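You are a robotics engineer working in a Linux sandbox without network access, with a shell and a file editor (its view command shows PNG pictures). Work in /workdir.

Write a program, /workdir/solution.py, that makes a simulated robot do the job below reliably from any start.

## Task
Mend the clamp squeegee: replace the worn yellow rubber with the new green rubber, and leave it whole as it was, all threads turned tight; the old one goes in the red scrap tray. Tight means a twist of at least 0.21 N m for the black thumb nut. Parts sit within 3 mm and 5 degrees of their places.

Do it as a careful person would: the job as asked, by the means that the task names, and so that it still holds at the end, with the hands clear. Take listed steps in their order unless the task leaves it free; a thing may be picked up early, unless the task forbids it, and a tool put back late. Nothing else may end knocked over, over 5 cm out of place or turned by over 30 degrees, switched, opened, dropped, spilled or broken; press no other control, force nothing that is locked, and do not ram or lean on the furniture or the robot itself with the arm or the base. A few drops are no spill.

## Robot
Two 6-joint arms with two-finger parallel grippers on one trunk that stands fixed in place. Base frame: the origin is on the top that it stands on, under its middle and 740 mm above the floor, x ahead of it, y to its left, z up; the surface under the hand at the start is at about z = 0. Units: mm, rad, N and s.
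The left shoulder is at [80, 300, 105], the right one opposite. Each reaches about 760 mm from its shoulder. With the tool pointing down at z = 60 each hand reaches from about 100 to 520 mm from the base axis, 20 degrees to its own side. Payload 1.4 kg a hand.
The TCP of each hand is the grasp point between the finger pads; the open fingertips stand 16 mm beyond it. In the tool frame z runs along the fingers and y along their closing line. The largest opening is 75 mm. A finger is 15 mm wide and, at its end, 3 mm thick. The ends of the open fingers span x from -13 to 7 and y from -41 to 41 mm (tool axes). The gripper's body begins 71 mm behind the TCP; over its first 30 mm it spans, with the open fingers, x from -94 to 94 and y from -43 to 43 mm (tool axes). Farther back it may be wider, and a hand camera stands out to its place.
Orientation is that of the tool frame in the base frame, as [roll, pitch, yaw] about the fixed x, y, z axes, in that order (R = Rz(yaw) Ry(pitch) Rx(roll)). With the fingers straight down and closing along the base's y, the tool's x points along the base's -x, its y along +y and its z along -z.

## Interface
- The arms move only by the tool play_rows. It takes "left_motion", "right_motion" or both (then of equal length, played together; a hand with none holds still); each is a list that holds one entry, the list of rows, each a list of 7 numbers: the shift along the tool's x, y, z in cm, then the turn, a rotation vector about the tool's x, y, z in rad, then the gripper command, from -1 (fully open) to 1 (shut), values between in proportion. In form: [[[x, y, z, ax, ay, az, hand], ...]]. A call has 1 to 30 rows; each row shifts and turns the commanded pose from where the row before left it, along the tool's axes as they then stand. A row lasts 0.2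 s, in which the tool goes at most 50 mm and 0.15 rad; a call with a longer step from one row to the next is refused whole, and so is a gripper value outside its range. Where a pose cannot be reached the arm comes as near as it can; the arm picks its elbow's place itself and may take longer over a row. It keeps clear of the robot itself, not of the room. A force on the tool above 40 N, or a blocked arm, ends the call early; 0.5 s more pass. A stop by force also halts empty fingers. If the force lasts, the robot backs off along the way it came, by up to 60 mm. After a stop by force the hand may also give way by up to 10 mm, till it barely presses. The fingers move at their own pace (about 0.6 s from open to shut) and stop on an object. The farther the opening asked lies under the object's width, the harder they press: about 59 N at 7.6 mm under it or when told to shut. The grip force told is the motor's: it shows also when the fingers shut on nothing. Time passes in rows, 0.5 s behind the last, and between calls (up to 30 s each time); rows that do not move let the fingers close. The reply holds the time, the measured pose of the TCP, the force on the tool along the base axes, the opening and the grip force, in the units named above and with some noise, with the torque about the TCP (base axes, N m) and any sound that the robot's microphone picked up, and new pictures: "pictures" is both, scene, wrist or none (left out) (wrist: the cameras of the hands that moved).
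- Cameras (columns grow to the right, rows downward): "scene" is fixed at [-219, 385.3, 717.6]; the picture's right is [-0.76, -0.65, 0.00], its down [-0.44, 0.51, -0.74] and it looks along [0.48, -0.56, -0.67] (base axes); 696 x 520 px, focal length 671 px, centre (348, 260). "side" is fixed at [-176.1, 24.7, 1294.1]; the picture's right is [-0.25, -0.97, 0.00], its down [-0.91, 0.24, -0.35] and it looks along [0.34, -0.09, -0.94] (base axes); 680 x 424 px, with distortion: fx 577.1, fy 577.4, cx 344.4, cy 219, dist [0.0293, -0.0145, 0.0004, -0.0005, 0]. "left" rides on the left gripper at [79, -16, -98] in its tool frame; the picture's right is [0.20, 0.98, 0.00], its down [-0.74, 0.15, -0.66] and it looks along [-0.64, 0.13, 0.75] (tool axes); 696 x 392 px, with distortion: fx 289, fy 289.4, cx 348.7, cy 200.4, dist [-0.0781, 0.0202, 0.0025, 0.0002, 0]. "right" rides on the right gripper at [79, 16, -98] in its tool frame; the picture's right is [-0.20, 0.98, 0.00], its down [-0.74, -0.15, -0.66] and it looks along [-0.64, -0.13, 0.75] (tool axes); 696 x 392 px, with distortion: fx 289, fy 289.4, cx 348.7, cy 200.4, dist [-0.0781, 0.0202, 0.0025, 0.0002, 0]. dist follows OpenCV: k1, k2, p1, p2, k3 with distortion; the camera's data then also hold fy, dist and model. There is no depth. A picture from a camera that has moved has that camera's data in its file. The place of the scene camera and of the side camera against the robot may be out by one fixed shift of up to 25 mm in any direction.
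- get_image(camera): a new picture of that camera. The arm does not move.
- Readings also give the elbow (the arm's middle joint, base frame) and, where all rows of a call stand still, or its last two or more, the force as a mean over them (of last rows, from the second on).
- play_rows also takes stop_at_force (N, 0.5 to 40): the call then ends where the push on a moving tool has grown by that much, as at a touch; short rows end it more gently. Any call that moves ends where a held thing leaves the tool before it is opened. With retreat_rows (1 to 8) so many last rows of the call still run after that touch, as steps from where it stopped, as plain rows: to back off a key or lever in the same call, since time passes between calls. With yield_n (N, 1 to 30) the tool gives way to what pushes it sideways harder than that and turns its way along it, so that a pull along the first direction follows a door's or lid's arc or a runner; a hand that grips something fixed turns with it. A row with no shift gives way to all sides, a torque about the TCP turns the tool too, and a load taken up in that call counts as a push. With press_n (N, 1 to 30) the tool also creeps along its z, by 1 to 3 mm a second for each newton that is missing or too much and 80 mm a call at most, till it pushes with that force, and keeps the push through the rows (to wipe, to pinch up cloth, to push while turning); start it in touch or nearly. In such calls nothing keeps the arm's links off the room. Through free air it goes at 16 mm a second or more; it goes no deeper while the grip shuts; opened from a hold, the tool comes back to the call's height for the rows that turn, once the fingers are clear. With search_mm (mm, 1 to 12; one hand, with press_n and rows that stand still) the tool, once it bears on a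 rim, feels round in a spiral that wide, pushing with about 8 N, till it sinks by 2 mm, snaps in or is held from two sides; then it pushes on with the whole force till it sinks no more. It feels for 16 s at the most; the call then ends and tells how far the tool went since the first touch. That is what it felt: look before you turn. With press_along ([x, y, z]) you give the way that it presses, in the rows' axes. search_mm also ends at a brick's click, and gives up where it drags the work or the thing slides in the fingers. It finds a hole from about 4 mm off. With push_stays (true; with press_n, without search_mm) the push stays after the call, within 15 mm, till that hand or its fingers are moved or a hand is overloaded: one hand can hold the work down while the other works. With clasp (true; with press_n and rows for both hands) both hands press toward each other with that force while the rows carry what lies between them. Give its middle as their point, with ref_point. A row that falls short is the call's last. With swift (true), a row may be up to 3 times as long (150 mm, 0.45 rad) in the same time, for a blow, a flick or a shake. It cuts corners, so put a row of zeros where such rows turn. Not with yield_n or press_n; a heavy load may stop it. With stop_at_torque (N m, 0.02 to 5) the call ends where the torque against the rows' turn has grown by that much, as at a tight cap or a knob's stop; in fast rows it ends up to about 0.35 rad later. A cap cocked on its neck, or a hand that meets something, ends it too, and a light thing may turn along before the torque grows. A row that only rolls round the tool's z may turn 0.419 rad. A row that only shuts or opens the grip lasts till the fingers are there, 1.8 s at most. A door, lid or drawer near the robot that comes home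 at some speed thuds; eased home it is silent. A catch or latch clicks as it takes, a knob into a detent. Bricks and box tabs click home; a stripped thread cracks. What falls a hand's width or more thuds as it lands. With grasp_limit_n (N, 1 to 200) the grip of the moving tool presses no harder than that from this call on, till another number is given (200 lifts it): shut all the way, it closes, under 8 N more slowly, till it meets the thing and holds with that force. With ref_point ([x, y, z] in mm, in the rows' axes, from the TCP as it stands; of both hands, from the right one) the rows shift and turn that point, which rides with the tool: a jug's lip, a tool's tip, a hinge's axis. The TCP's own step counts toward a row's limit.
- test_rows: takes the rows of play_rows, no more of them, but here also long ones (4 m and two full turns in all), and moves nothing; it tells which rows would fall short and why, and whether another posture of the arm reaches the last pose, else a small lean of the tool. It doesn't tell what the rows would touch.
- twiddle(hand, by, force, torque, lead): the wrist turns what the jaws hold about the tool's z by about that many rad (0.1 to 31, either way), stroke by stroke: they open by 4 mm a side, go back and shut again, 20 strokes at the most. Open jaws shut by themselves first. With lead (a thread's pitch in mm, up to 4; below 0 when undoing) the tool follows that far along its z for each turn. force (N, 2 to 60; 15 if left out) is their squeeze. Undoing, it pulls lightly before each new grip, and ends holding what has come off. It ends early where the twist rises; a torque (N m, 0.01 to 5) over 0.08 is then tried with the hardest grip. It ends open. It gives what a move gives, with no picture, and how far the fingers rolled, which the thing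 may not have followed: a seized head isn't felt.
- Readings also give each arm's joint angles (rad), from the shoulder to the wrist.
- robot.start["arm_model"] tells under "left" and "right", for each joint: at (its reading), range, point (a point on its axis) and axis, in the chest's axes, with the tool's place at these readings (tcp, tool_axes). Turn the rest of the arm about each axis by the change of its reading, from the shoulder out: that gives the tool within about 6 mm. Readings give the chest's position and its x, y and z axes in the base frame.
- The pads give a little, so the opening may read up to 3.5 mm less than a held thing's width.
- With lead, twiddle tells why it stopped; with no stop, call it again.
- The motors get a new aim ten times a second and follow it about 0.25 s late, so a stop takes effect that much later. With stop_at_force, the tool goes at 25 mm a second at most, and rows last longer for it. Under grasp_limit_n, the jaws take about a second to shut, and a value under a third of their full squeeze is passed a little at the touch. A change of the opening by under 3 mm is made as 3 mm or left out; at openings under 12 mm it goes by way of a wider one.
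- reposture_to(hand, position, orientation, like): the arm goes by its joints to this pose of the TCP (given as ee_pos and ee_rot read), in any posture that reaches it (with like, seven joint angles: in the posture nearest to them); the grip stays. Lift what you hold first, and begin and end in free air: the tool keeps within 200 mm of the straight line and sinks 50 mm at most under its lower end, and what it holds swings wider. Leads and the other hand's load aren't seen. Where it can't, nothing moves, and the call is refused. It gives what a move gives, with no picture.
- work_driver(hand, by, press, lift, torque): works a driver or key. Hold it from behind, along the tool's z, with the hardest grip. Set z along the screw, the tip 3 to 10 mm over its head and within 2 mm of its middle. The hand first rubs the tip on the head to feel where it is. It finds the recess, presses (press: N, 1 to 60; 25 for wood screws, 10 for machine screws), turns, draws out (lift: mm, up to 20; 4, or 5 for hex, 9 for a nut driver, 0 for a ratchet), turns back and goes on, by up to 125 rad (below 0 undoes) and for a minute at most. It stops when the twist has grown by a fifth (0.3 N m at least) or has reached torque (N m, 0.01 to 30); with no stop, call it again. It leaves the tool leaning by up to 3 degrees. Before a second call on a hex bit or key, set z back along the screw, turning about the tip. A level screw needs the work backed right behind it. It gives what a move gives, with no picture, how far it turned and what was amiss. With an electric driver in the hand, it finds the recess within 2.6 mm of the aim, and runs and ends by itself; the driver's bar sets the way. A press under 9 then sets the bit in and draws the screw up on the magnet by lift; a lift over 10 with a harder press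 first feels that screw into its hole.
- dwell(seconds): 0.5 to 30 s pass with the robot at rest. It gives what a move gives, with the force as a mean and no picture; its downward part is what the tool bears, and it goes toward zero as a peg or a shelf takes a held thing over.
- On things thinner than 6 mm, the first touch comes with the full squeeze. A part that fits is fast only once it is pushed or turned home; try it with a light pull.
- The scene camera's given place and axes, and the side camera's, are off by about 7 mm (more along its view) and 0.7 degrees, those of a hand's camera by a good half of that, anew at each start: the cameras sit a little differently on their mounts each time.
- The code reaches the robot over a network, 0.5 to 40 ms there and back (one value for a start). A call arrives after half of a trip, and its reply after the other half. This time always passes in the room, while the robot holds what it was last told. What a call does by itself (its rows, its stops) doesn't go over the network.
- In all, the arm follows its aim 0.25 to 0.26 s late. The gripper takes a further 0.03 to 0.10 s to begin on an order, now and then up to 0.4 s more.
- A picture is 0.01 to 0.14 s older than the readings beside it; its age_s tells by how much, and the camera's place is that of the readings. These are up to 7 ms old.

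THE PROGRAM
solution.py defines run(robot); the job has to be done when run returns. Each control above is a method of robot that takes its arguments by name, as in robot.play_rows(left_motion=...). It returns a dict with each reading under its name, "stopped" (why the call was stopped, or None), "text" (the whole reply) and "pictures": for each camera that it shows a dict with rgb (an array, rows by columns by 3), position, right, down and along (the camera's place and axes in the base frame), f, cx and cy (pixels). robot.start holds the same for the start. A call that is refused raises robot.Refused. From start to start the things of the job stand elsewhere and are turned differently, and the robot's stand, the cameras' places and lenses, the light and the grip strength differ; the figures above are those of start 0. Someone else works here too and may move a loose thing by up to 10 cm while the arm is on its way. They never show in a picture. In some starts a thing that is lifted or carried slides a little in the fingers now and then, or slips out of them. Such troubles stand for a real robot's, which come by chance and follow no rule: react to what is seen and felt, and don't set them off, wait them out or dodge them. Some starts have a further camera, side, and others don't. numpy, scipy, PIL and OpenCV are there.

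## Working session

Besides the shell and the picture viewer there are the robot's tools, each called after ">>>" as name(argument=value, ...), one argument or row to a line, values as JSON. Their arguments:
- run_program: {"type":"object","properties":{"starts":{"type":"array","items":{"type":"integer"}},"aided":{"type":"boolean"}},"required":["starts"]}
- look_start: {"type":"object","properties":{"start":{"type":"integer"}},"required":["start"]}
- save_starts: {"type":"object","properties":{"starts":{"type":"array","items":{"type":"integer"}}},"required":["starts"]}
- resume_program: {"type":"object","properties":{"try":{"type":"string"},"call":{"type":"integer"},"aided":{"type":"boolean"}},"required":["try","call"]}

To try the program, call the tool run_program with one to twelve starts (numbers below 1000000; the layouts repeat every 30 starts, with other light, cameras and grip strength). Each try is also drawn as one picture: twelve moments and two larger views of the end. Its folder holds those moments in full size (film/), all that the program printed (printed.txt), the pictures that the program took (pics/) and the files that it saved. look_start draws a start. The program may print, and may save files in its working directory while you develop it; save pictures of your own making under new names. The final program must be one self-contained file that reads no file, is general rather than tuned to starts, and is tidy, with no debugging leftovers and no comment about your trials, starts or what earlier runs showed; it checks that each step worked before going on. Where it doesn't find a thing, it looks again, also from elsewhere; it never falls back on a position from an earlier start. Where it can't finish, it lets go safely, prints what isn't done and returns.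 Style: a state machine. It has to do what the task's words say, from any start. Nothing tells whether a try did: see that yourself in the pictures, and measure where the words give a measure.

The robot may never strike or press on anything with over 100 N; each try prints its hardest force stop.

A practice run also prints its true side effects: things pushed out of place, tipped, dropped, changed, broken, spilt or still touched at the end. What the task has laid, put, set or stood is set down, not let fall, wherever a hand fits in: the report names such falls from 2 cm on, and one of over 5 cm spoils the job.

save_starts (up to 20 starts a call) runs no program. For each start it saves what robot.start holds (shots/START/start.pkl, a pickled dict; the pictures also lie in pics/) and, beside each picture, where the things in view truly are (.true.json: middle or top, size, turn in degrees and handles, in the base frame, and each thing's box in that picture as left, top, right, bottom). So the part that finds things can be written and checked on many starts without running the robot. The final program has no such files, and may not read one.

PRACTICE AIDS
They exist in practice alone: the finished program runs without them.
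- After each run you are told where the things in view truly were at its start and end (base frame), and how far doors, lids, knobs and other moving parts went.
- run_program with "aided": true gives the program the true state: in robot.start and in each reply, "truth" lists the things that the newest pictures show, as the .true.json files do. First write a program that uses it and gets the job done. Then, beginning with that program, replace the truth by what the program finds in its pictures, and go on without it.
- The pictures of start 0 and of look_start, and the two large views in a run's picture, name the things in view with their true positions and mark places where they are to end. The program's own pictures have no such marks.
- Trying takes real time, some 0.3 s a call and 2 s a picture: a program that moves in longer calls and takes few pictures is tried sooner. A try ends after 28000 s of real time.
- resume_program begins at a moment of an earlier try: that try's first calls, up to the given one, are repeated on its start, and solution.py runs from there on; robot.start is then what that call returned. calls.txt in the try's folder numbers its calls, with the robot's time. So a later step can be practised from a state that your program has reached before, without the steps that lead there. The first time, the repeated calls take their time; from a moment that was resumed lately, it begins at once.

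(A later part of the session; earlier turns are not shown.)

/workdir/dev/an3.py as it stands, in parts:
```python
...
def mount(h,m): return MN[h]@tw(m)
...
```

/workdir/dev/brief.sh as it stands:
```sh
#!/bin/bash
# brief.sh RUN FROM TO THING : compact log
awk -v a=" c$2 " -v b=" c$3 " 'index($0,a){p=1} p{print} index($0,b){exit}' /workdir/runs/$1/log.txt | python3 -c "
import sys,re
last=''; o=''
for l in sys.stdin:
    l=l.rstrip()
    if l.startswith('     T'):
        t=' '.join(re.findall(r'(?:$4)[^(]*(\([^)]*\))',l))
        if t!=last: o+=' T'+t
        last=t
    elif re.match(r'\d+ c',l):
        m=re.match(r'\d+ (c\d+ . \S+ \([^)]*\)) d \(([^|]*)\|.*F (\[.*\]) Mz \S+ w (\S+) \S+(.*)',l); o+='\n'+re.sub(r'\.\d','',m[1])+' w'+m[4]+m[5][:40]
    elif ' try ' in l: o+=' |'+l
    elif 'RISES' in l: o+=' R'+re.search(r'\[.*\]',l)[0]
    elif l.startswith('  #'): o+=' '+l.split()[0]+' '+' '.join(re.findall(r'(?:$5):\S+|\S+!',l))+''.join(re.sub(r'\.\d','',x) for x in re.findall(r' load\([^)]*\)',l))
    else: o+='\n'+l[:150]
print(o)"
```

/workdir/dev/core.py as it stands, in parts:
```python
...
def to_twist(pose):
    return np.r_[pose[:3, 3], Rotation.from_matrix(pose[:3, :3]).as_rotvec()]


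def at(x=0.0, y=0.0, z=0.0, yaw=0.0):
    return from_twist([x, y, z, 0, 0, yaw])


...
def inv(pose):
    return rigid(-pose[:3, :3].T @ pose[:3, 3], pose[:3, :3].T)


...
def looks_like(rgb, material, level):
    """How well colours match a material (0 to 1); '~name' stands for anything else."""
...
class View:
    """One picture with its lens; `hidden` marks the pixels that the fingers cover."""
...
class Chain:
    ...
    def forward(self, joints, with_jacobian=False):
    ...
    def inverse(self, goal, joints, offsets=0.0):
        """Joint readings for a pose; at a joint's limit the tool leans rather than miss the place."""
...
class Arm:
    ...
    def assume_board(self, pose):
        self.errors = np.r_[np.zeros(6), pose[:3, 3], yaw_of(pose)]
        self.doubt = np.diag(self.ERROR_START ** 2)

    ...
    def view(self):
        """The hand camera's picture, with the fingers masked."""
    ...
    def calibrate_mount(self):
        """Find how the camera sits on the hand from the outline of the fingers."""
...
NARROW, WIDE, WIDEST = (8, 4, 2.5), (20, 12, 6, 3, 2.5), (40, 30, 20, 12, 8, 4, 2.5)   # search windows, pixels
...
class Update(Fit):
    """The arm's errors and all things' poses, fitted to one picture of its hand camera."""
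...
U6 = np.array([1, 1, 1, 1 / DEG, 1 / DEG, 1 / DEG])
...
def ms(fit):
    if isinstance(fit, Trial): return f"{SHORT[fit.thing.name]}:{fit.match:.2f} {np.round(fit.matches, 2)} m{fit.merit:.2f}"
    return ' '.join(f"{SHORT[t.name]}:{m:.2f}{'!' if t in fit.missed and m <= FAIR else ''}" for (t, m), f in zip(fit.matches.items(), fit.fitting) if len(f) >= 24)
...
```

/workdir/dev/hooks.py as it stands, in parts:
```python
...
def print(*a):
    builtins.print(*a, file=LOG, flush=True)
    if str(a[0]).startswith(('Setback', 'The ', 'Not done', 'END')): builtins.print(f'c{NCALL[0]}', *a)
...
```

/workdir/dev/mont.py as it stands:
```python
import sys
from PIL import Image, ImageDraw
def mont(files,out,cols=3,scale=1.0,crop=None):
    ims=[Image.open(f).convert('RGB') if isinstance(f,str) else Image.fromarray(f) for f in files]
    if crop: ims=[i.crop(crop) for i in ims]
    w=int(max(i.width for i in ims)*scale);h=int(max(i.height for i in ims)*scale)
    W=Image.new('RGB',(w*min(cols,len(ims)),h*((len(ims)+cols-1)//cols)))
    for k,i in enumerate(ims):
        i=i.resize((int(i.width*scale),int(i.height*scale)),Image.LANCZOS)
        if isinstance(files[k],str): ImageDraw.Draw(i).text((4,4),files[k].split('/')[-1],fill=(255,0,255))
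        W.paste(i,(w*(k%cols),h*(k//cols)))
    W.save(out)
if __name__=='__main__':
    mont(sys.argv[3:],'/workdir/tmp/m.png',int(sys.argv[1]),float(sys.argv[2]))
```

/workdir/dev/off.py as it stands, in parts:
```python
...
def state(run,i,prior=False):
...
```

```bash
cd /workdir/dev && ./brief.sh 028_start101 152 196 blac n1 | cut -c1-260; echo ....; ./brief.sh 028_start101 253 272 blac n1 | cut -c1-260
```

```text
c152 r park/carry (-41 27 54 | -0 -0 75) w3.0
The DROP n1 13 22 (-41.4 27.3 54.4 | -0.4 -0.2 75.6) ['blac(-50 29 23 y-4 t90)', 'blac(-62 -54 17 y-78 t180)']
Setback (take off the left nut): the right arm the held thing left the tool
===== RECOVER call 152
c153 r empty_hand/open_and_rise (-41 27 54 | -0 -0 75) w40.0
c154 r empty_hand/open_and_rise (-41 26 84 | -1 -0 75) w40.0
===== UNDO_LEFT_NUT call 154
c155 r find/travel (-40 29 125 | 0 0 39) w75.0 #33 n1:0.00! T(-50 29 23 y-4 t90) (-62 -54 17 y-78 t180) |  try lead n1:0.67 [0.67] m1.21 (132.1 -207.1 23.0 | 0.0 90.0 145.4)
c156 r find/travel (-22 -208 123 | 0 -0 38) w75.0 #34 n1:0.24! |  try lead n1:0.67 [0.59 0.75] m1.19 (-56.5 31.0 13.0 | 4.3 64.2 -3.0)
c157 r find/travel (-21 -206 124 | -0 0 -42) w75.0 #35  |  try lead n1:0.71 [0.63 0.79] m0.90 (-56.7 31.2 13.8 | 4.8 68.0 -2.8)
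c158 r find/travel (-44 1 128 | -0 -0 28) w75.0 #36 n1:0.13! |  try lead n1:0.66 [0.78 0.55] m1.23 (-41.4 28.8 22.9 | 0.0 89.8 175.8)
c159 r find/travel (-40 30 124 | 0 -0 79) w75.0 #37 n1:0.36 |  try lead n1:0.77 [0.77 0.77] m0.92 (-43.2 23.7 35.2 | 39.9 131.1 167.0) |  #38 try n1:0.77 [0.77 0.77] m0.92 (-43.2 23.7 35.2 | 39.9 131.1 167.0)
c160 r pick/travel (-60 33 78 | -0 32 149) w43.0 #39 n1:0.67
c161 r pick/align (-62 31 61 | 0 32 150) w43.0 #40 n1:0.68
c162 r pick/align (-51 29 42 | -0 31 150) w43.0 #41 n1:0.54
c163 r pick/align (-50 30 42 | -0 31 150) w43.0 #42 n1:0.65
c164 r pick/align (-51 28 43 | -1 31 151) w43.0 #43 n1:0.46
c165 r fetch/pick (-47 30 49 | -2 32 150) w0.0
Setback (take off the left nut): the left nut is not in the fingers
===== RECOVER call 165
c166 r empty_hand/open_and_rise (-48 30 49 | -2 32 150) w40.0
c167 r empty_hand/open_and_rise (-48 31 80 | -1 31 151) w40.0
===== UNDO_LEFT_NUT call 167
c168 r find/travel (-41 23 125 | -0 0 38) w75.0 #44 n1:0.41 T(-49 53 23 y178 t90) (-62 -54 17 y-78 t180) |  try lead n1:0.91 [0.91] m3.09 (-40.2 53.0 22.6 | -0.0 90.0 178.2)
c169 r find/travel (-42 53 126 | 0 -0 82) w75.0 #45 n1:0.00! |  try lead n1:0.83 [0.91 0.75] m2.51 (-40.0 53.3 22.2 | -0.0 90.0 178.3) |  #46 try n1:0.83 [0.91 0.75] m2.51 (-40.0 53.3 22.2 | -0.0 90.0 178.3)
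c170 r pick/travel (-64 52 80 | -1 32 176) w43.0 #47 n1:0.75
c171 r pick/align (-63 52 50 | -0 32 177) w43.0 #48 n1:0.62
   TEXT ['right hand out of reach, approached as far as the arm can: row 2 (row 2: joint 6 at its end (1 is at the shoulder); short by 6.0 mm and 0.01
c172 r pick/align (-59 51 42 | -0 32 176) w43.0 STOP fell short of its aim
Setback (take off the left nut): the right arm fell short of its aim
===== RECOVER call 172
c173 r empty_hand/open_and_rise (-60 51 74 | 0 31 176) w43.0
===== UNDO_LEFT_NUT call 173
c174 r pick/travel (-66 55 81 | -0 32 177) w43.0 #49 n1:0.73
   TEXT ['right hand out of reach, approached as far as the arm can: row 1 (row 1: joint 6 at its end (1 is at the shoulder); short by 14.0 mm and 0.0
c175 r pick/align (-65 54 81 | -0 32 177) w43.0 STOP fell short of its aim
Setback (take off the left nut): the right arm fell short of its aim
===== RECOVER call 175
c176 r empty_hand/open_and_rise (-66 54 82 | -0 32 177) w43.0
===== UNDO_LEFT_NUT call 176
   TEXT ['right hand out of reach, approached as far as the arm can: row 1 (row 1: joint 6 at its end (1 is at the shoulder); short by 6.0 mm and 0.01
c177 r pick/travel (-66 54 81 | -0 32 177) w43.0 STOP fell short of its aim
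Setback (take off the left nut): the right arm fell short of its aim
===== RECOVER call 177
c178 r empty_hand/open_and_rise (-67 55 80 | 0 32 178) w43.0
===== UNDO_LEFT_NUT call 178
   TEXT ['right hand out of reach, approached as far as the arm can: row 1 (row 1: joint 6 at its end (1 is at the shoulder); short by 3.0 mm and 0.0 
c179 r pick/travel (-66 54 79 | 0 32 177) w43.0 STOP fell short of its aim
Setback (take off the left nut): the right arm fell short of its aim
===== RECOVER call 179
c180 r empty_hand/open_and_rise (-67 55 80 | -0 32 178) w43.0
===== UNDO_LEFT_NUT call 180
c181 r pick/travel (-66 54 80 | -0 32 177) w43.0 #50 n1:0.80
   TEXT ['right hand out of reach, approached as far as the arm can: row 2 (row 2: joint 6 at its end (1 is at the shoulder); short by 9.0 mm and 0.0 
c182 r pick/align (-68 54 72 | -0 32 177) w43.0 STOP fell short of its aim
Setback (take off the left nut): the right arm fell short of its aim
===== RECOVER call 182
c183 r empty_hand/open_and_rise (-68 53 75 | 0 31 178) w43.0
===== UNDO_LEFT_NUT call 183
c185 r pick/travel (-65 54 78 | -2 -19 1) w43.0 #51 n1:1.00
c186 r pick/align (-63 55 52 | -0 -20 0) w43.0 #52 n1:1.00
c187 r pick/align (-63 52 50 | -0 -20 -1) w43.0 #53 n1:1.00
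c188 r pick/align (-56 51 29 | -0 -20 -1) w43.0 #54 n1:1.00
c189 r fetch/pick (-57 51 30 | -0 -20 -1) w26.2 #55 n1:1.00 load(-40 50 22 | 0 90 178) T(-50 52 23 y178 t90) (-62 -54 17 y-78 t180)
c190 r carry/lift (-57 51 55 | -0 -20 -1) w26.2 #56 n1:1.00 load(-40 50 47 | 0 90 178) T(-50 52 48 y178 t90) (-62 -54 17 y-78 t180)
c191 r park/carry (-70 17 76 | -2 27 85) w26.2 #57 n1:1.00 load(-67 24 58 | 3 43 -93) T(-69 19 63 y231 t43) (-62 -54 17 y-78 t180)
c192 r park/set_down (-67 18 40 | -0 31 84) w26.2
c193 r park/set_down (-68 16 31 | -0 32 84) w26.2 #58 n1:1.00 load(-68 21 13 | 0 38 -95) T(-70 17 20 y226 t38) (-62 -54 17 y-78 t180)
c194 r set_down/release (-69 16 30 | -0 32 84) w42.0
c195 r release/travel (-68 16 81 | -0 0 84) w42.2 #59 n1:1.00 T(-69 23 17 y218 t0) (-62 -54 17 y-78 t180)
===== REMOVE_BAR call 195
c196 r pick/travel (-0 -7 80 | 0 -0 89) w42.2
....

c253 l park/carry (-74 224 48 | 0 0 -49) w4.0
The DROP new 12 23 (-74.2 224.8 48.3 | 0.4 0.1 -49.9) ['new (-72 236 14 y44 t0)']
Setback (put the new rubber on the studs): the left arm the held thing left the tool
===== RECOVER call 253
c254 l empty_hand/open_and_rise (-74 225 48 | 0 0 -49) w40.0
c255 l empty_hand/open_and_rise (-74 223 79 | 0 0 -50) w40.0
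===== FIT_NEW call 255
c256 l find/travel (-69 235 124 | 0 0 -44) w75.0 #102 n1:0.81 T(-69 23 17 y218 t0) (-62 -54 17 y-78 t180) |  try lead new:1.00 [1.] m5.82 (-64.5 242.9 9.9 | 0.3 0.5 44.3)
c257 l find/travel (-65 242 125 | -0 -0 -2) w75.0 #103 n1:1.00 |  try lead new:0.77 [1.   0.55] m3.18 (-64.2 243.0 9.8 | 0.3 -1.1 44.3) |  #104 try new:0.77 [1.   0.55] m3.18 (-64.2 243.0 9.8 | 0.3 -1.1 44.3)
c258 l withdraw/travel (72 366 105 | 0 6 -5) w75.0
c259 r pick/travel (-47 -43 78 | -0 19 32) w43.2 #105 n1:1.00
c260 r pick/align (-45 -48 42 | -0 24 32) w43.2 #106 n1:1.00
   TEXT ['right hand out of reach, approached as far as the arm can: row 3 (row 3: joint 4 at its end (1 is at the shoulder); short by 6.0 mm and 0.03
c261 r pick/align (-51 -47 42 | -0 25 32) w43.2 STOP fell short of its aim
Setback (put the new rubber on the studs): the right arm fell short of its aim
===== RECOVER call 261
   TEXT ['right hand out of reach, approached as far as the arm can: row 1 (row 1: joint 4 at its end (1 is at the shoulder); short by 9.0 mm and 0.0 
c262 r empty_hand/open_and_rise (-53 -48 47 | -0 25 32) w43.2 STOP fell short of its aim
Setback (empty the hands): the right arm fell short of its aim
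===== RECOVER call 262
   TEXT ['right hand out of reach, approached as far as the arm can: row 1 (row 1: joint 4 at its end (1 is at the shoulder); short by 10.0 mm and 0.0
c263 r empty_hand/open_and_rise (-53 -47 48 | -0 25 32) w43.2 STOP fell short of its aim
Setback (empty the hands): the right arm fell short of its aim
===== RECOVER call 263
   TEXT ['right hand out of reach, approached as far as the arm can: row 1 (row 1: joint 4 at its end (1 is at the shoulder); short by 8.0 mm and 0.0 
c264 r empty_hand/open_and_rise (-52 -47 54 | -0 23 32) w43.2 STOP fell short of its aim
Setback (empty the hands): the right arm fell short of its aim
===== RECOVER call 264
   TEXT ['right hand out of reach, approached as far as the arm can: row 1 (row 1: joint 4 at its end (1 is at the shoulder); short by 6.0 mm and 0.0 
c265 r empty_hand/open_and_rise (-52 -48 58 | -0 23 32) w43.2 STOP fell short of its aim
Setback (empty the hands): the right arm fell short of its aim
===== RECOVER call 265
   TEXT ['right hand out of reach, approached as far as the arm can: row 1 (row 1: joint 4 at its end (1 is at the shoulder); short by 9.0 mm and 0.0 
c266 r empty_hand/open_and_rise (-53 -48 61 | -0 23 32) w43.2 STOP fell short of its aim
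Setback (empty the hands): the right arm fell short of its aim
===== RECOVER call 266
   TEXT ['right hand out of reach, approached as far as the arm can: row 1 (row 1: joint 4 at its end (1 is at the shoulder); short by 8.0 mm and 0.0 
c267 r empty_hand/open_and_rise (-53 -48 63 | -0 22 32) w43.2 STOP fell short of its aim
Setback (empty the hands): the right arm fell short of its aim
===== RECOVER call 267
   TEXT ['right hand out of reach, approached as far as the arm can: row 1 (row 1: joint 4 at its end (1 is at the shoulder); short by 7.0 mm and 0.0 
c268 r empty_hand/open_and_rise (-53 -47 66 | -0 22 32) w43.2 STOP fell short of its aim
Setback (empty the hands): the right arm fell short of its aim
===== GIVE_UP call 268
   TEXT ['right hand out of reach, approached as far as the arm can: row 1 (row 1: joint 4 at its end (1 is at the shoulder); short by 11.0 mm and 0.0
c269 r empty_hand/open_and_rise (-54 -48 68 | -0 21 32) w43.2 STOP fell short of its aim
Setback (let go and report): the right arm fell short of its aim
   TEXT ['right hand out of reach, approached as far as the arm can: row 1 (row 1: joint 4 at its end (1 is at the shoulder); short by 8.0 mm and 0.0 
c270 r give_up/open_and_rise (-54 -48 70 | -0 21 32) w43.2 STOP fell short of its aim
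Setback (let go and report): the right arm fell short of its aim
   TEXT ['right hand out of reach, approached as far as the arm can: row 1 (row 1: joint 4 at its end (1 is at the shoulder); short by 8.0 mm and 0.01
c271 r withdraw/travel (-53 -48 77 | -0 20 32) w43.2 STOP fell short of its aim
Setback (let go and report): the right arm fell short of its aim
c272 l give_up/open_and_rise (71 365 103 | 0 6 -5) w75.0
```

```bash
cd /workdir/dev && cat src/b_vision.py && python3 mont.py 2 1.2 ../runs/028_start94/pics/000_right.png ../runs/028_start94/pics/004_right.png ../runs/028_start94/pics/005_right.png ../runs/028_start94/pics/007_right.png; cat ../runs/028_start94/pics/004_right.json; sed -n 50,64p ../runs/028_start94/log.txt | cut -c1-200
```

```text
# ---------------------------------------------------------------- pictures

def ramp(value, zero, one):
    return np.clip((value - zero) / (one - zero), 0, 1)


def chroma(rgb):
    return norm(np.log((rgb + 4) / (rgb[..., 1:2] + 4)))


def looks_like(rgb, material, level):
    """How well colours match a material (0 to 1); '~name' stands for anything else."""
    if material[0] == '~':
        return 1 - looks_like(rgb, material[1:], level)
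    green = rgb[..., 1] + 4
    r, b, light = np.log((rgb[..., 0] + 4) / green), np.log((rgb[..., 2] + 4) / green), green / level
    ruddy = r + 0.45 * b
    if material == 'wood':
        return (ramp(r, .02, .08) * ramp(ruddy, .14, .07) * ramp(b, -.12, -.2)
                * ramp(b, -.8, -.62) * ramp(light, .35, .55))
    if material == 'mat':
        return ramp(r, .02, -.06) * ramp(r, -.45, -.3)
    if material == 'green':
        return ramp(r, -.18, -.3) * ramp(r + b, -.42, -.56)
    if material == 'red':
        return ramp(r, .5, .7) * ramp(b, -.6, -.45)
    if material == 'yellow':
        return ramp(b, -.48, -.62) * ramp(r, .42, .32) * ramp(r, 0, .1) * ramp(light, .35, .5)
    if material == 'brown':
        return ramp(ruddy, .04, .1) * ramp(r, .7, .55) * ramp(light, .85, .65)
    if material == 'black':
        return ramp(light, .62, .42) * ramp(ruddy, .12, .06) * ramp(r, -.2, -.1)
    if material == 'metal':
        return ramp(b, -.24, -.12) * ramp(abs(r - .02), .16, .09) * ramp(light, .3, .45)
    if material == 'greyish':
        return ramp(b, -.34, -.24) * ramp(r, -.14, -.04) * ramp(r, .32, .22)
    if material == 'dark':   # black, or grey where it shines
        return np.maximum(looks_like(rgb, 'black', level), looks_like(rgb, 'metal', level) * ramp(light, .95, .75))
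    return np.ones_like(green)


class View:
    """One picture with its lens; `hidden` marks the pixels that the fingers cover."""

    def __init__(self, picture):
        self.rgb = picture['rgb'].astype(np.float32)
        self.size = np.array(self.rgb.shape[1::-1])
        self.focal = np.array([picture['f'], picture.get('fy', picture['f'])])
        self.centre = np.array([picture['cx'], picture['cy']])
        self.dist = picture.get('dist', np.zeros(5))
        axes = np.array([picture['right'], picture['down'], picture['along']]).T
        self.told_pose = rigid(picture['position'], Rotation.from_matrix(axes).as_matrix())
        self.hidden = np.zeros(self.rgb.shape[:2], np.uint8)
        self.level = 160.0

    def project(self, points):
        """Pixels of points given in the camera's axes."""
        xy = np.clip(points[..., :2] / np.maximum(points[..., 2:], 1e-3), -2, 2)
        x, y = xy[..., 0], xy[..., 1]
        k1, k2, p1, p2, k3 = self.dist
        r2 = x * x + y * y
        radial = 1 + r2 * (k1 + r2 * (k2 + r2 * k3))
        bent = [x * radial + 2 * p1 * x * y + p2 * (r2 + 2 * x * x),
                y * radial + 2 * p2 * x * y + p1 * (r2 + 2 * y * y)]
        return np.stack(bent, axis=-1) * self.focal + self.centre

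    def colours(self, pixels):
        return cv2.remap(self.rgb, pixels.astype(np.float32), None, cv2.INTER_LINEAR,
                         borderMode=cv2.BORDER_REPLICATE)

    def sees(self, pixels):
        return cv2.remap(self.hidden, pixels.astype(np.float32), None, cv2.INTER_NEAREST,
                         borderMode=cv2.BORDER_CONSTANT, borderValue=255) == 0

    def hide_beyond(self, camera, area):
        """Hide whatever does not show against that area of the table."""
        xs, ys = np.arange(*area[:2], 3.0), np.arange(*area[2:], 3.0)
        points = apply(inv(camera), np.dstack([*np.meshgrid(xs, ys), np.zeros((len(ys), len(xs)))]))
        columns, rows = self.project(points[points[..., 2] > 20]).T
        shown = np.histogram2d(rows, columns, [np.arange(size + 1) for size in self.size[::-1]])[0]
        self.hidden[~ndimage.maximum_filter(shown > 0, 9)] = 255

    def find_edges(self, pixels, normals, inner, outer, window):
        """Offset along each normal to the best edge from `inner` to `outer`, its quality and its contrast."""
        steps = np.arange(-window - 3, window + 3.01, 0.5)
        line = pixels[:, None] + steps[None, :, None] * normals[:, None]
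        across = (normals[:, ::-1] * [-1, 1])[:, None]
        profile = sum(self.colours(line + shift * across) for shift in (-1.2, 0, 1.2)) / 3
        seen = self.sees(line)
        smooth = ndimage.uniform_filter1d(profile, 3, axis=1)
        inside, outside = smooth[:, 2:-10], smooth[:, 10:-2]
        change = (outside - inside) / (norm(outside - inside)[..., None] + 1e-6)
        slope = 2 * ndimage.gaussian_filter1d(profile, 1.4, axis=1, order=1)
        before, here, after = [(slope[:, 6 + k:len(steps) - 6 + k] * change).sum(2) for k in (-1, 0, 1)]
        if outer == 'lighter':
            beyond = ramp(outside[..., 1] / (inside[..., 1] + 1), 1.08, 1.25)
        else:
            beyond = looks_like(outside, outer, self.level)
        within = looks_like(inside, inner, self.level)
        if inner in ('yellow', 'green', 'red'):   # paled by a sheen, they still outdo the tint of what lies beyond
            tint = (inside + 4) / (outside + 4)
            within = np.maximum(within, 0.6 * looks_like(inside * tint / tint[..., 1:2], inner, self.level))
        elif (inner, outer) == ('metal', 'any'):   # tinted by what it mirrors, it is still greyer than that
            within = np.maximum(within, 0.6 * ramp(chroma(inside), 0.42, 0.3) * ramp(chroma(outside) - chroma(inside), 0, 0.06))
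        quality = (within * beyond
                   * ramp(here / ramp(inside.max(2), -60, 100), 1.5, 6) * (here >= before) * (here > after)
                   * (seen[:, 2:-10] & seen[:, 6:-6] & seen[:, 10:-2]))
        offsets = steps[6:-6]
        contrast = quality * np.sqrt(np.maximum(here, 0))
        best = np.arange(len(pixels)), np.argmax(contrast * (1 - 0.4 * (offsets / window) ** 2), axis=1)
        fine = 0.25 * (after - before)[best] / np.maximum((2 * here - before - after)[best], 1e-6)
        return offsets[best[1]] + np.clip(fine, -0.25, 0.25), quality[best], contrast[best]


class Shape:
    """A convex solid or flat face whose outline shows as an edge from `inner` to `outer`.

    A face shows only on the side from which its corners run anticlockwise; a hole not from a low angle.
    """

    def __init__(self, vertices, inner=None, outer='any', noise=0.5, kind='side', hollow=False):
        self.vertices = np.array(vertices, float)
        self.inner, self.outer, self.noise, self.kind = inner, outer, noise, kind
        self.middle = self.vertices.mean(axis=0)
        self.flat = np.linalg.matrix_rank(self.vertices - self.middle, 1e-6) < 3
        self.hollow, self.solid = hollow, not (self.flat or hollow)
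        if self.flat:
            order = np.arange(len(self.vertices))
            self.edges = np.c_[order, np.roll(order, -1)]
            self.normal = unit(np.cross(*np.diff(self.vertices[:3], axis=0)))
            return
        hull = ConvexHull(self.vertices)
        self.planes = hull.equations
        self.walls = np.unique(self.planes.round(6), axis=0)
        creases = [(np.delete(corners, k), (face, other))
                   for face, corners in enumerate(hull.simplices)
                   for k, other in enumerate(hull.neighbors[face])
                   if other > face and abs(self.planes[face] - self.planes[other]).max() > 1e-6]
        self.edges, self.faces = map(np.array, zip(*creases))

    def outline(self, view, pose):
        """Points on the outline as seen with `pose` in the camera, their pixels and normals."""
        eye = inv(pose)[:, 3]
        if self.flat:
            facing = self.normal @ unit(eye[:3] - self.middle) > 0.35 * (self.kind == 'hole')
            edges = self.edges if facing else self.edges[:0]
        else:
            facing = self.planes @ eye > 0
            edges = self.edges[facing[self.faces[:, 0]] != facing[self.faces[:, 1]]]
        first, last = self.vertices[edges[:, 0]], self.vertices[edges[:, 1]]
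        counts = np.ceil(norm(last - first) / 0.7).astype(int)
        edge = np.repeat(np.arange(len(edges)), counts)
        rank = np.arange(len(edge)) - (np.cumsum(counts) - counts)[edge] + 0.5
        step = (last - first)[edge] / counts[edge, None]
        points = first[edge] + rank[:, None] * step
        pixels = view.project(apply(pose, points))
        along = view.project(apply(pose, points + step)) - pixels
        in_picture = (apply(pose, points)[:, 2] > 20) & ((pixels > 3) & (pixels < view.size - 4)).all(1)
        length = norm(along) * in_picture
        spacing = np.clip(length.sum() / 24, 1, 4)
        keep = np.diff(np.cumsum(length) // spacing, prepend=0) > 0
        points, pixels = points[keep], pixels[keep]
        normals = along[keep, ::-1] * [-1, 1] / length[keep, None]
        outward = pixels - view.project(apply(pose, points + 0.01 * (self.middle - points)))
        return points, pixels, normals * np.sign((normals * outward).sum(1))[:, None]

    def covers(self, eye, points, margin):
        """Which of the points this solid, grown by `margin`, hides from the eye."""
        height = self.walls[:, :3] @ eye + self.walls[:, 3] - margin
        rate = (points - eye) @ self.walls[:, :3].T
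        cut = -height / np.where(abs(rate) < 1e-9, 1e-9, rate)
        enter, leave = np.where(rate < 0, cut, 0).max(1), np.where(rate >= 0, cut, 9).min(1)
        return (enter < leave) & (enter < 1)


def box(x0, x1, y0, y1, z0, z1, radius=0.0):
    corners = np.array([(x, y, z) for x in (x0 + radius, x1 - radius)
                        for y in (y0 + radius, y1 - radius) for z in (z0 + radius, z1 - radius)])
    if not radius:
        return corners
    angles = np.linspace(0, np.pi / 2, 5)
    octant = np.unique(np.round([(np.cos(e) * np.cos(a), np.cos(e) * np.sin(a), np.sin(e))
                                 for e in angles for a in angles], 9), axis=0)
    return np.vstack([c + radius * octant * np.sign(c - corners.mean(0)) for c in corners])


def rectangle(x0, x1, y0, y1, z):
    return [(x0, y0, z), (x1, y0, z), (x1, y1, z), (x0, y1, z)]


def circle(x, y, z, radius):
    angles = np.arange(24) * np.pi / 12
    return np.c_[x + radius * np.cos(angles), y + radius * np.sin(angles), np.full(24, z)]


def cylinder(x, y, z0, z1, radius):
    return np.vstack([circle(x, y, z0, radius), circle(x, y, z1, radius)])


{"position": [222.6, -186.7, 222.8], "right": [-0.1924, 0.9813, -0.0022], "down": [0.7419, 0.1469, 0.6542], "along": [0.6423, 0.1243, -0.7563], "f": 289.0, "cx": 348.7, "cy": 200.4, "fy": 289.4, "dist": [-0.0781, 0.0202, 0.0025, 0.0002, 0], "model": "radial", "age_s": 0.095}95 c32 l withdraw/travel (39.2 475.8 113.1 | 1.6 2.8 2.7) d (0.3 0.8 -0.9 | -0.0 -0.3 0.4) F [-0.8  0.1 -1.2] Mz 0.01 w 75.0 0.0  
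97 c33 r survey/find_board (-45.5 0.4 124.5 | -0.0 0.2 28.7) d (-0.2 0.6 -0.5 | -0.0 0.2 0.1) F [0.6 0.4 0.8] Mz 0.02 w 75.0 0.1  
  #4 (-42.9 -3.0 124.3 | -1.7 -0.4 26.3) B:0.62 H:0.85 T:0.02 old:0.95 new:0.98 bar:0.92 n0:0.89 n1:1.00 s2 
     T new (-19 326 22 y90 t0) clam(0 0 32 y0 t0) blac(0 60 46 y0 t0) blac(-1 -60 46 y0 t0) worn(-10 0 21 y0 t0) sque(37 0 28 y0 t0) red (-21 -269 20 y90 t0)
===== UNDO_RIGHT_NUT call 33
100 c34 r reach_nut/travel (-2.1 -63.2 80.4 | 0.2 0.3 17.1) d (0.5 -0.6 0.4 | 0.2 0.3 0.2) F [ 0.5 -0.3  0.3] Mz 0.0 w 44.1 0.1  
  #5 (-5.2 -64.0 80.3 | 0.3 0.0 17.1) B:0.94 H:0.96 T:1.00 old:0.88 bar:0.92 n0:1.00 n1:1.00 s9 
     T new (-19 326 22 y90 t0) clam(0 0 32 y0 t0) blac(0 60 46 y0 t0) blac(-1 -60 46 y0 t0) worn(-10 0 21 y0 t0) sque(37 0 28 y0 t0) red (-21 -269 20 y90 t0)
103 c35 r reach_nut/align (-2.2 -61.7 57.7 | -0.1 -0.3 14.5) d (-0.2 -0.3 0.2 | -0.1 -0.3 -0.1) F [-1.5  0.6 -0.3] Mz -0.02 w 44.1 0.1  
  #6 (-2.1 -61.4 57.4 | -0.0 -0.3 14.5) B:0.93 H:0.98 T:0.97 old:0.91 bar:0.97 n0:0.79 n1:1.00 s2 
     T new (-19 326 22 y90 t0) clam(0 0 32 y0 t0) blac(0 60 46 y0 t0) blac(-1 -60 46 y0 t0) worn(-10 0 21 y0 t0) sque(37 0 28 y0 t0) red (-21 -269 20 y90 t0)
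104 c36 r unscrew/grip_nut (-2.1 -61.2 57.4 | -0.0 -0.3 14.5) d (-0.0 0.1 0.1 | -0.0 -0.1 -0.0) F [ 0.3  0.2 -0.1] Mz 0.01 w 39.9 0.0  
107 c37 r unscrew/grip_nut (0.5 -57.1 57.0 | 0.0 -0.0 -79.8) d (0.3 -0.1 -0.4 | 0.0 -0.0 0.1) F [ 0.4 -0.2  0. ] Mz -0.01 w 39.9 0.0  
108 c38 r unscrew/grip_nut (1.0 -56.9 56.9 | 0.3 0.1 -79.9) d (0.2 0.4 -0.5 | 0.3 0.1 0.0) F [0.3 0.3 0.2] Mz 0.08 w 26.4 50.6  
111 c39 r unscrew/turn_nut (1.0 -64.7 57.8 | 0.3 0.5 108.8) d (-0.7 1.6 -0.0 | 0.3 0.5 -0.4) F [-0.6 -0.   0.2] Mz 0.01 w 26.4 51.7  
```

View /workdir/tmp/m.png

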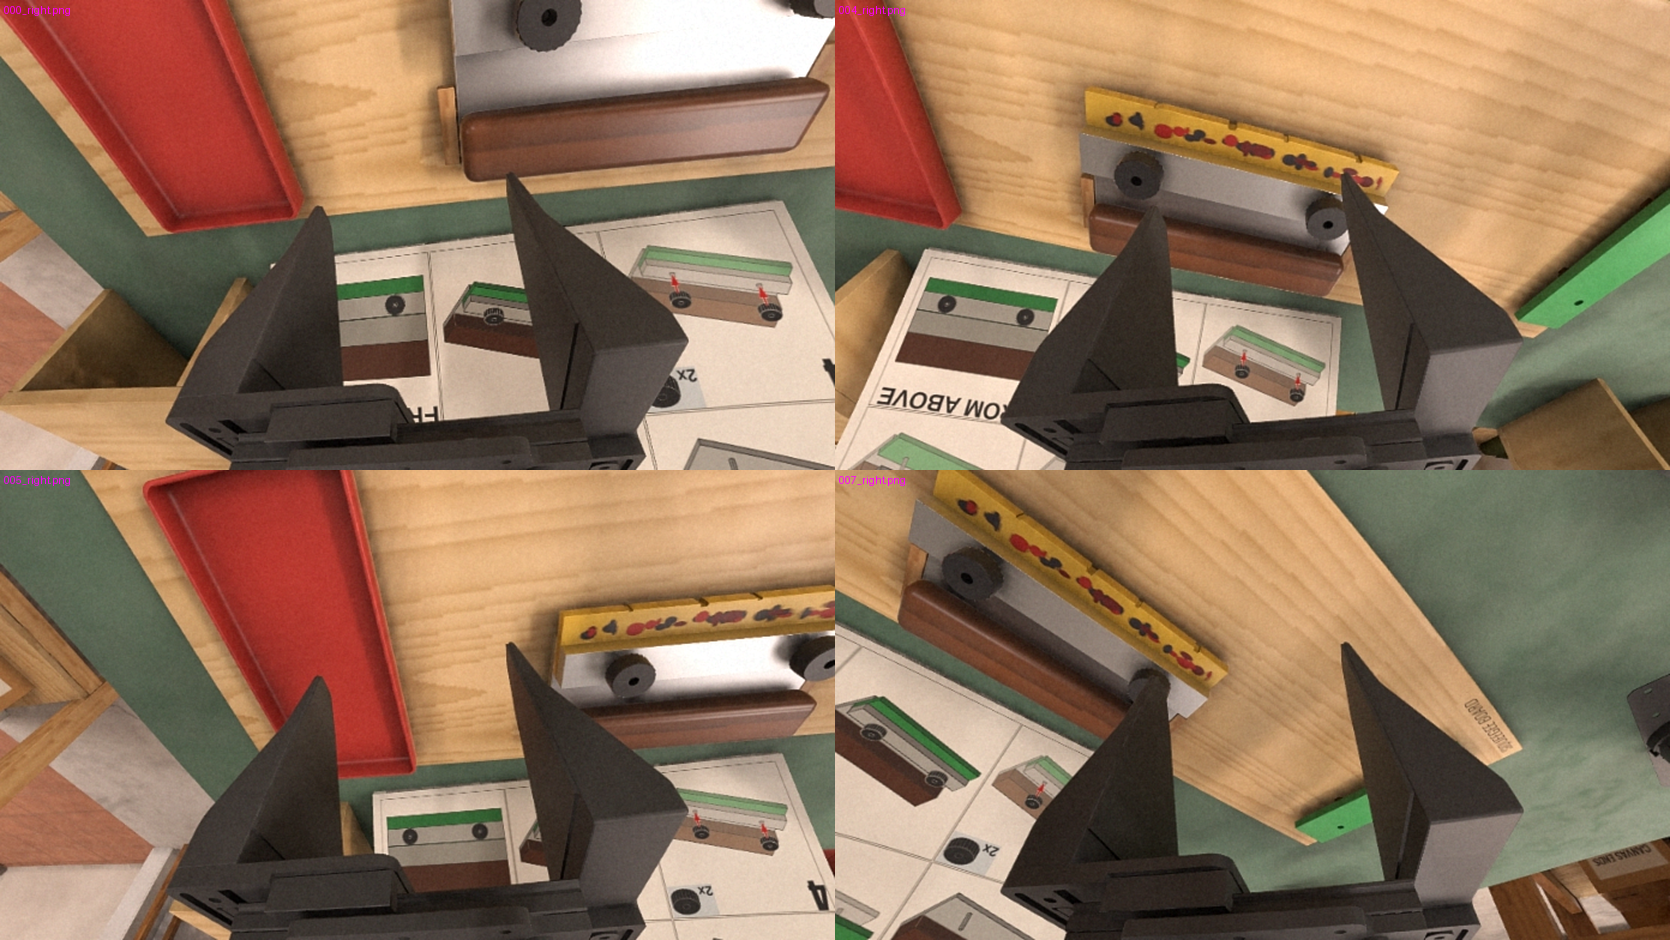

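```bash
cd /workdir/dev && export OMP_NUM_THREADS=1 OPENBLAS_NUM_THREADS=1 && cat > t_sv.py <<'EOF'
from off import *
import json,glob,sys
def pic(run,name):
    p=json.load(open(f'/workdir/runs/{run}/pics/{name}.json')); p['rgb']=cv2.imread(f'/workdir/runs/{run}/pics/{name}.png')[...,::-1].copy(); return p
run='028_start94'
J,A,v=state(run,4)
told=inv(A.chain.forward(A.joints))@v.told_pose
good=A.errors.copy(); gm=A.mount.copy()
for name in ['004','005','007','008','010','011','019','020','022']:
    p=pic(run,name+'_right'); A.reply=dict(pictures=dict(right=p)); A.width=75.
    A.joints=A.chain.inverse(View(p).told_pose@inv(told),A.joints); A.sighted_at=A.joints; A.mount=told
    c=A.calibrate_mount(); v=A.view()
    A.assume_board(at(*good[6:]))
    f=Update(J,A,v,WIDEST)
    print(name,'mount %.2f'%c,to_twist(inv(gm)@A.mount)*U6,ms(f))
p=pic(run,'004_right')['rgb'].astype(float)
for nm,(x,y) in dict(wood=(400,60),wood2=(150,150),mat=(160,205),mat2=(440,290),finger=(240,260),finger2=(500,260),bar=(330,160),brown=(330,215),red=(50,100),green=(640,225),yel=(300,105)).items():
    c=p[y-2:y+3,x-2:x+3].mean((0,1)); g=c[1]+4; r,b=np.log((c[0]+4)/g),np.log((c[2]+4)/g)
    print(nm,c.round(),'r %.2f b %.2f ruddy %.2f light %.2f'%(r,b,r+.45*b,g/160),{m:round(float(looks_like(c,m,160)),2) for m in ('wood','mat','black','metal','brown','red','green','yellow') if looks_like(c,m,160)>0})
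EOF
python3 t_sv.py
```

```text
004 mount 0.44 [-0.04 -0.   -0.04 -0.01  0.02  0.02] B:0.90 H:0.84 T:0.98 old:0.94 new:1.00 bar:0.99 n0:0.92 n1:1.00
005 mount 0.38 [ 0.07 -0.02  0.09 -0.01 -0.    0.02] B:0.98 H:0.96 T:0.82 old:0.70 bar:0.94 n0:1.00 n1:1.00
007 mount 0.44 [-0.04  0.   -0.02 -0.    0.01  0.02] B:0.71 H:0.91 old:0.95 new:0.83 bar:0.99 n0:0.80 n1:0.00
008 mount 0.43 [-0.02  0.02  0.02  0.03  0.02  0.04] B:0.59 H:0.85 T:0.70 old:0.94 new:0.97 bar:0.97 n0:0.94 n1:1.00
010 mount 0.44 [ 0.06 -0.11  0.34 -0.01  0.02  0.05] B:0.94 H:0.98 T:1.00 old:0.70 bar:0.70 n0:0.95 n1:0.00
011 mount 0.43 [-0.02 -0.01 -0.02 -0.02  0.01  0.01] B:0.61 H:0.00! old:0.00! new:0.89 bar:0.45 n0:0.00! n1:0.05!
019 mount 0.51 [-0.01  0.03 -0.06  0.    0.01  0.01] B:0.92 H:0.89 T:0.96 old:0.94 new:0.97 bar:0.93 n0:0.93 n1:1.00
020 mount 0.32 [ 0.05  0.07 -0.02  0.02  0.01  0.04] B:0.98 H:0.98 T:0.94 old:0.70 bar:0.82 n0:1.00 n1:1.00
022 mount 0.46 [-0.01 -0.1   0.02 -0.07  0.03  0.05] B:0.74 H:0.91 old:0.91 new:0.83 bar:0.99 n0:0.77 n1:0.00
wood [248. 194. 139.] r 0.24 b -0.33 ruddy 0.09 light 1.24 {'wood': 0.66}
wood2 [211. 160. 106.] r 0.27 b -0.40 ruddy 0.09 light 1.03 {'wood': 0.72}
mat [ 91. 106.  85.] r -0.14 b -0.21 ruddy -0.24 light 0.68 {'mat': 1.0}
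mat2 [101. 114.  93.] r -0.11 b -0.19 ruddy -0.20 light 0.73 {'mat': 1.0, 'metal': 0.17}
finger [50. 42. 34.] r 0.15 b -0.20 ruddy 0.06 light 0.29 {'black': 0.94, 'brown': 0.4}
finger2 [60. 54. 47.] r 0.10 b -0.12 ruddy 0.05 light 0.36 {'wood': 0.0, 'black': 1.0, 'metal': 0.4, 'brown': 0.14}
bar [156. 140. 129.] r 0.11 b -0.07 ruddy 0.08 light 0.90 {'metal': 0.98}
brown [104.  62.  43.] r 0.49 b -0.34 ruddy 0.33 light 0.41 {'brown': 1.0}
red [175.  56.  46.] r 1.10 b -0.18 ruddy 1.01 light 0.37 {'red': 1.0}
green [ 99. 173. 100.] r -0.54 b -0.53 ruddy -0.78 light 1.11 {'green': 1.0}
yel [201. 150.  59.] r 0.28 b -0.89 ruddy -0.12 light 0.96 {'yellow': 1.0}
```

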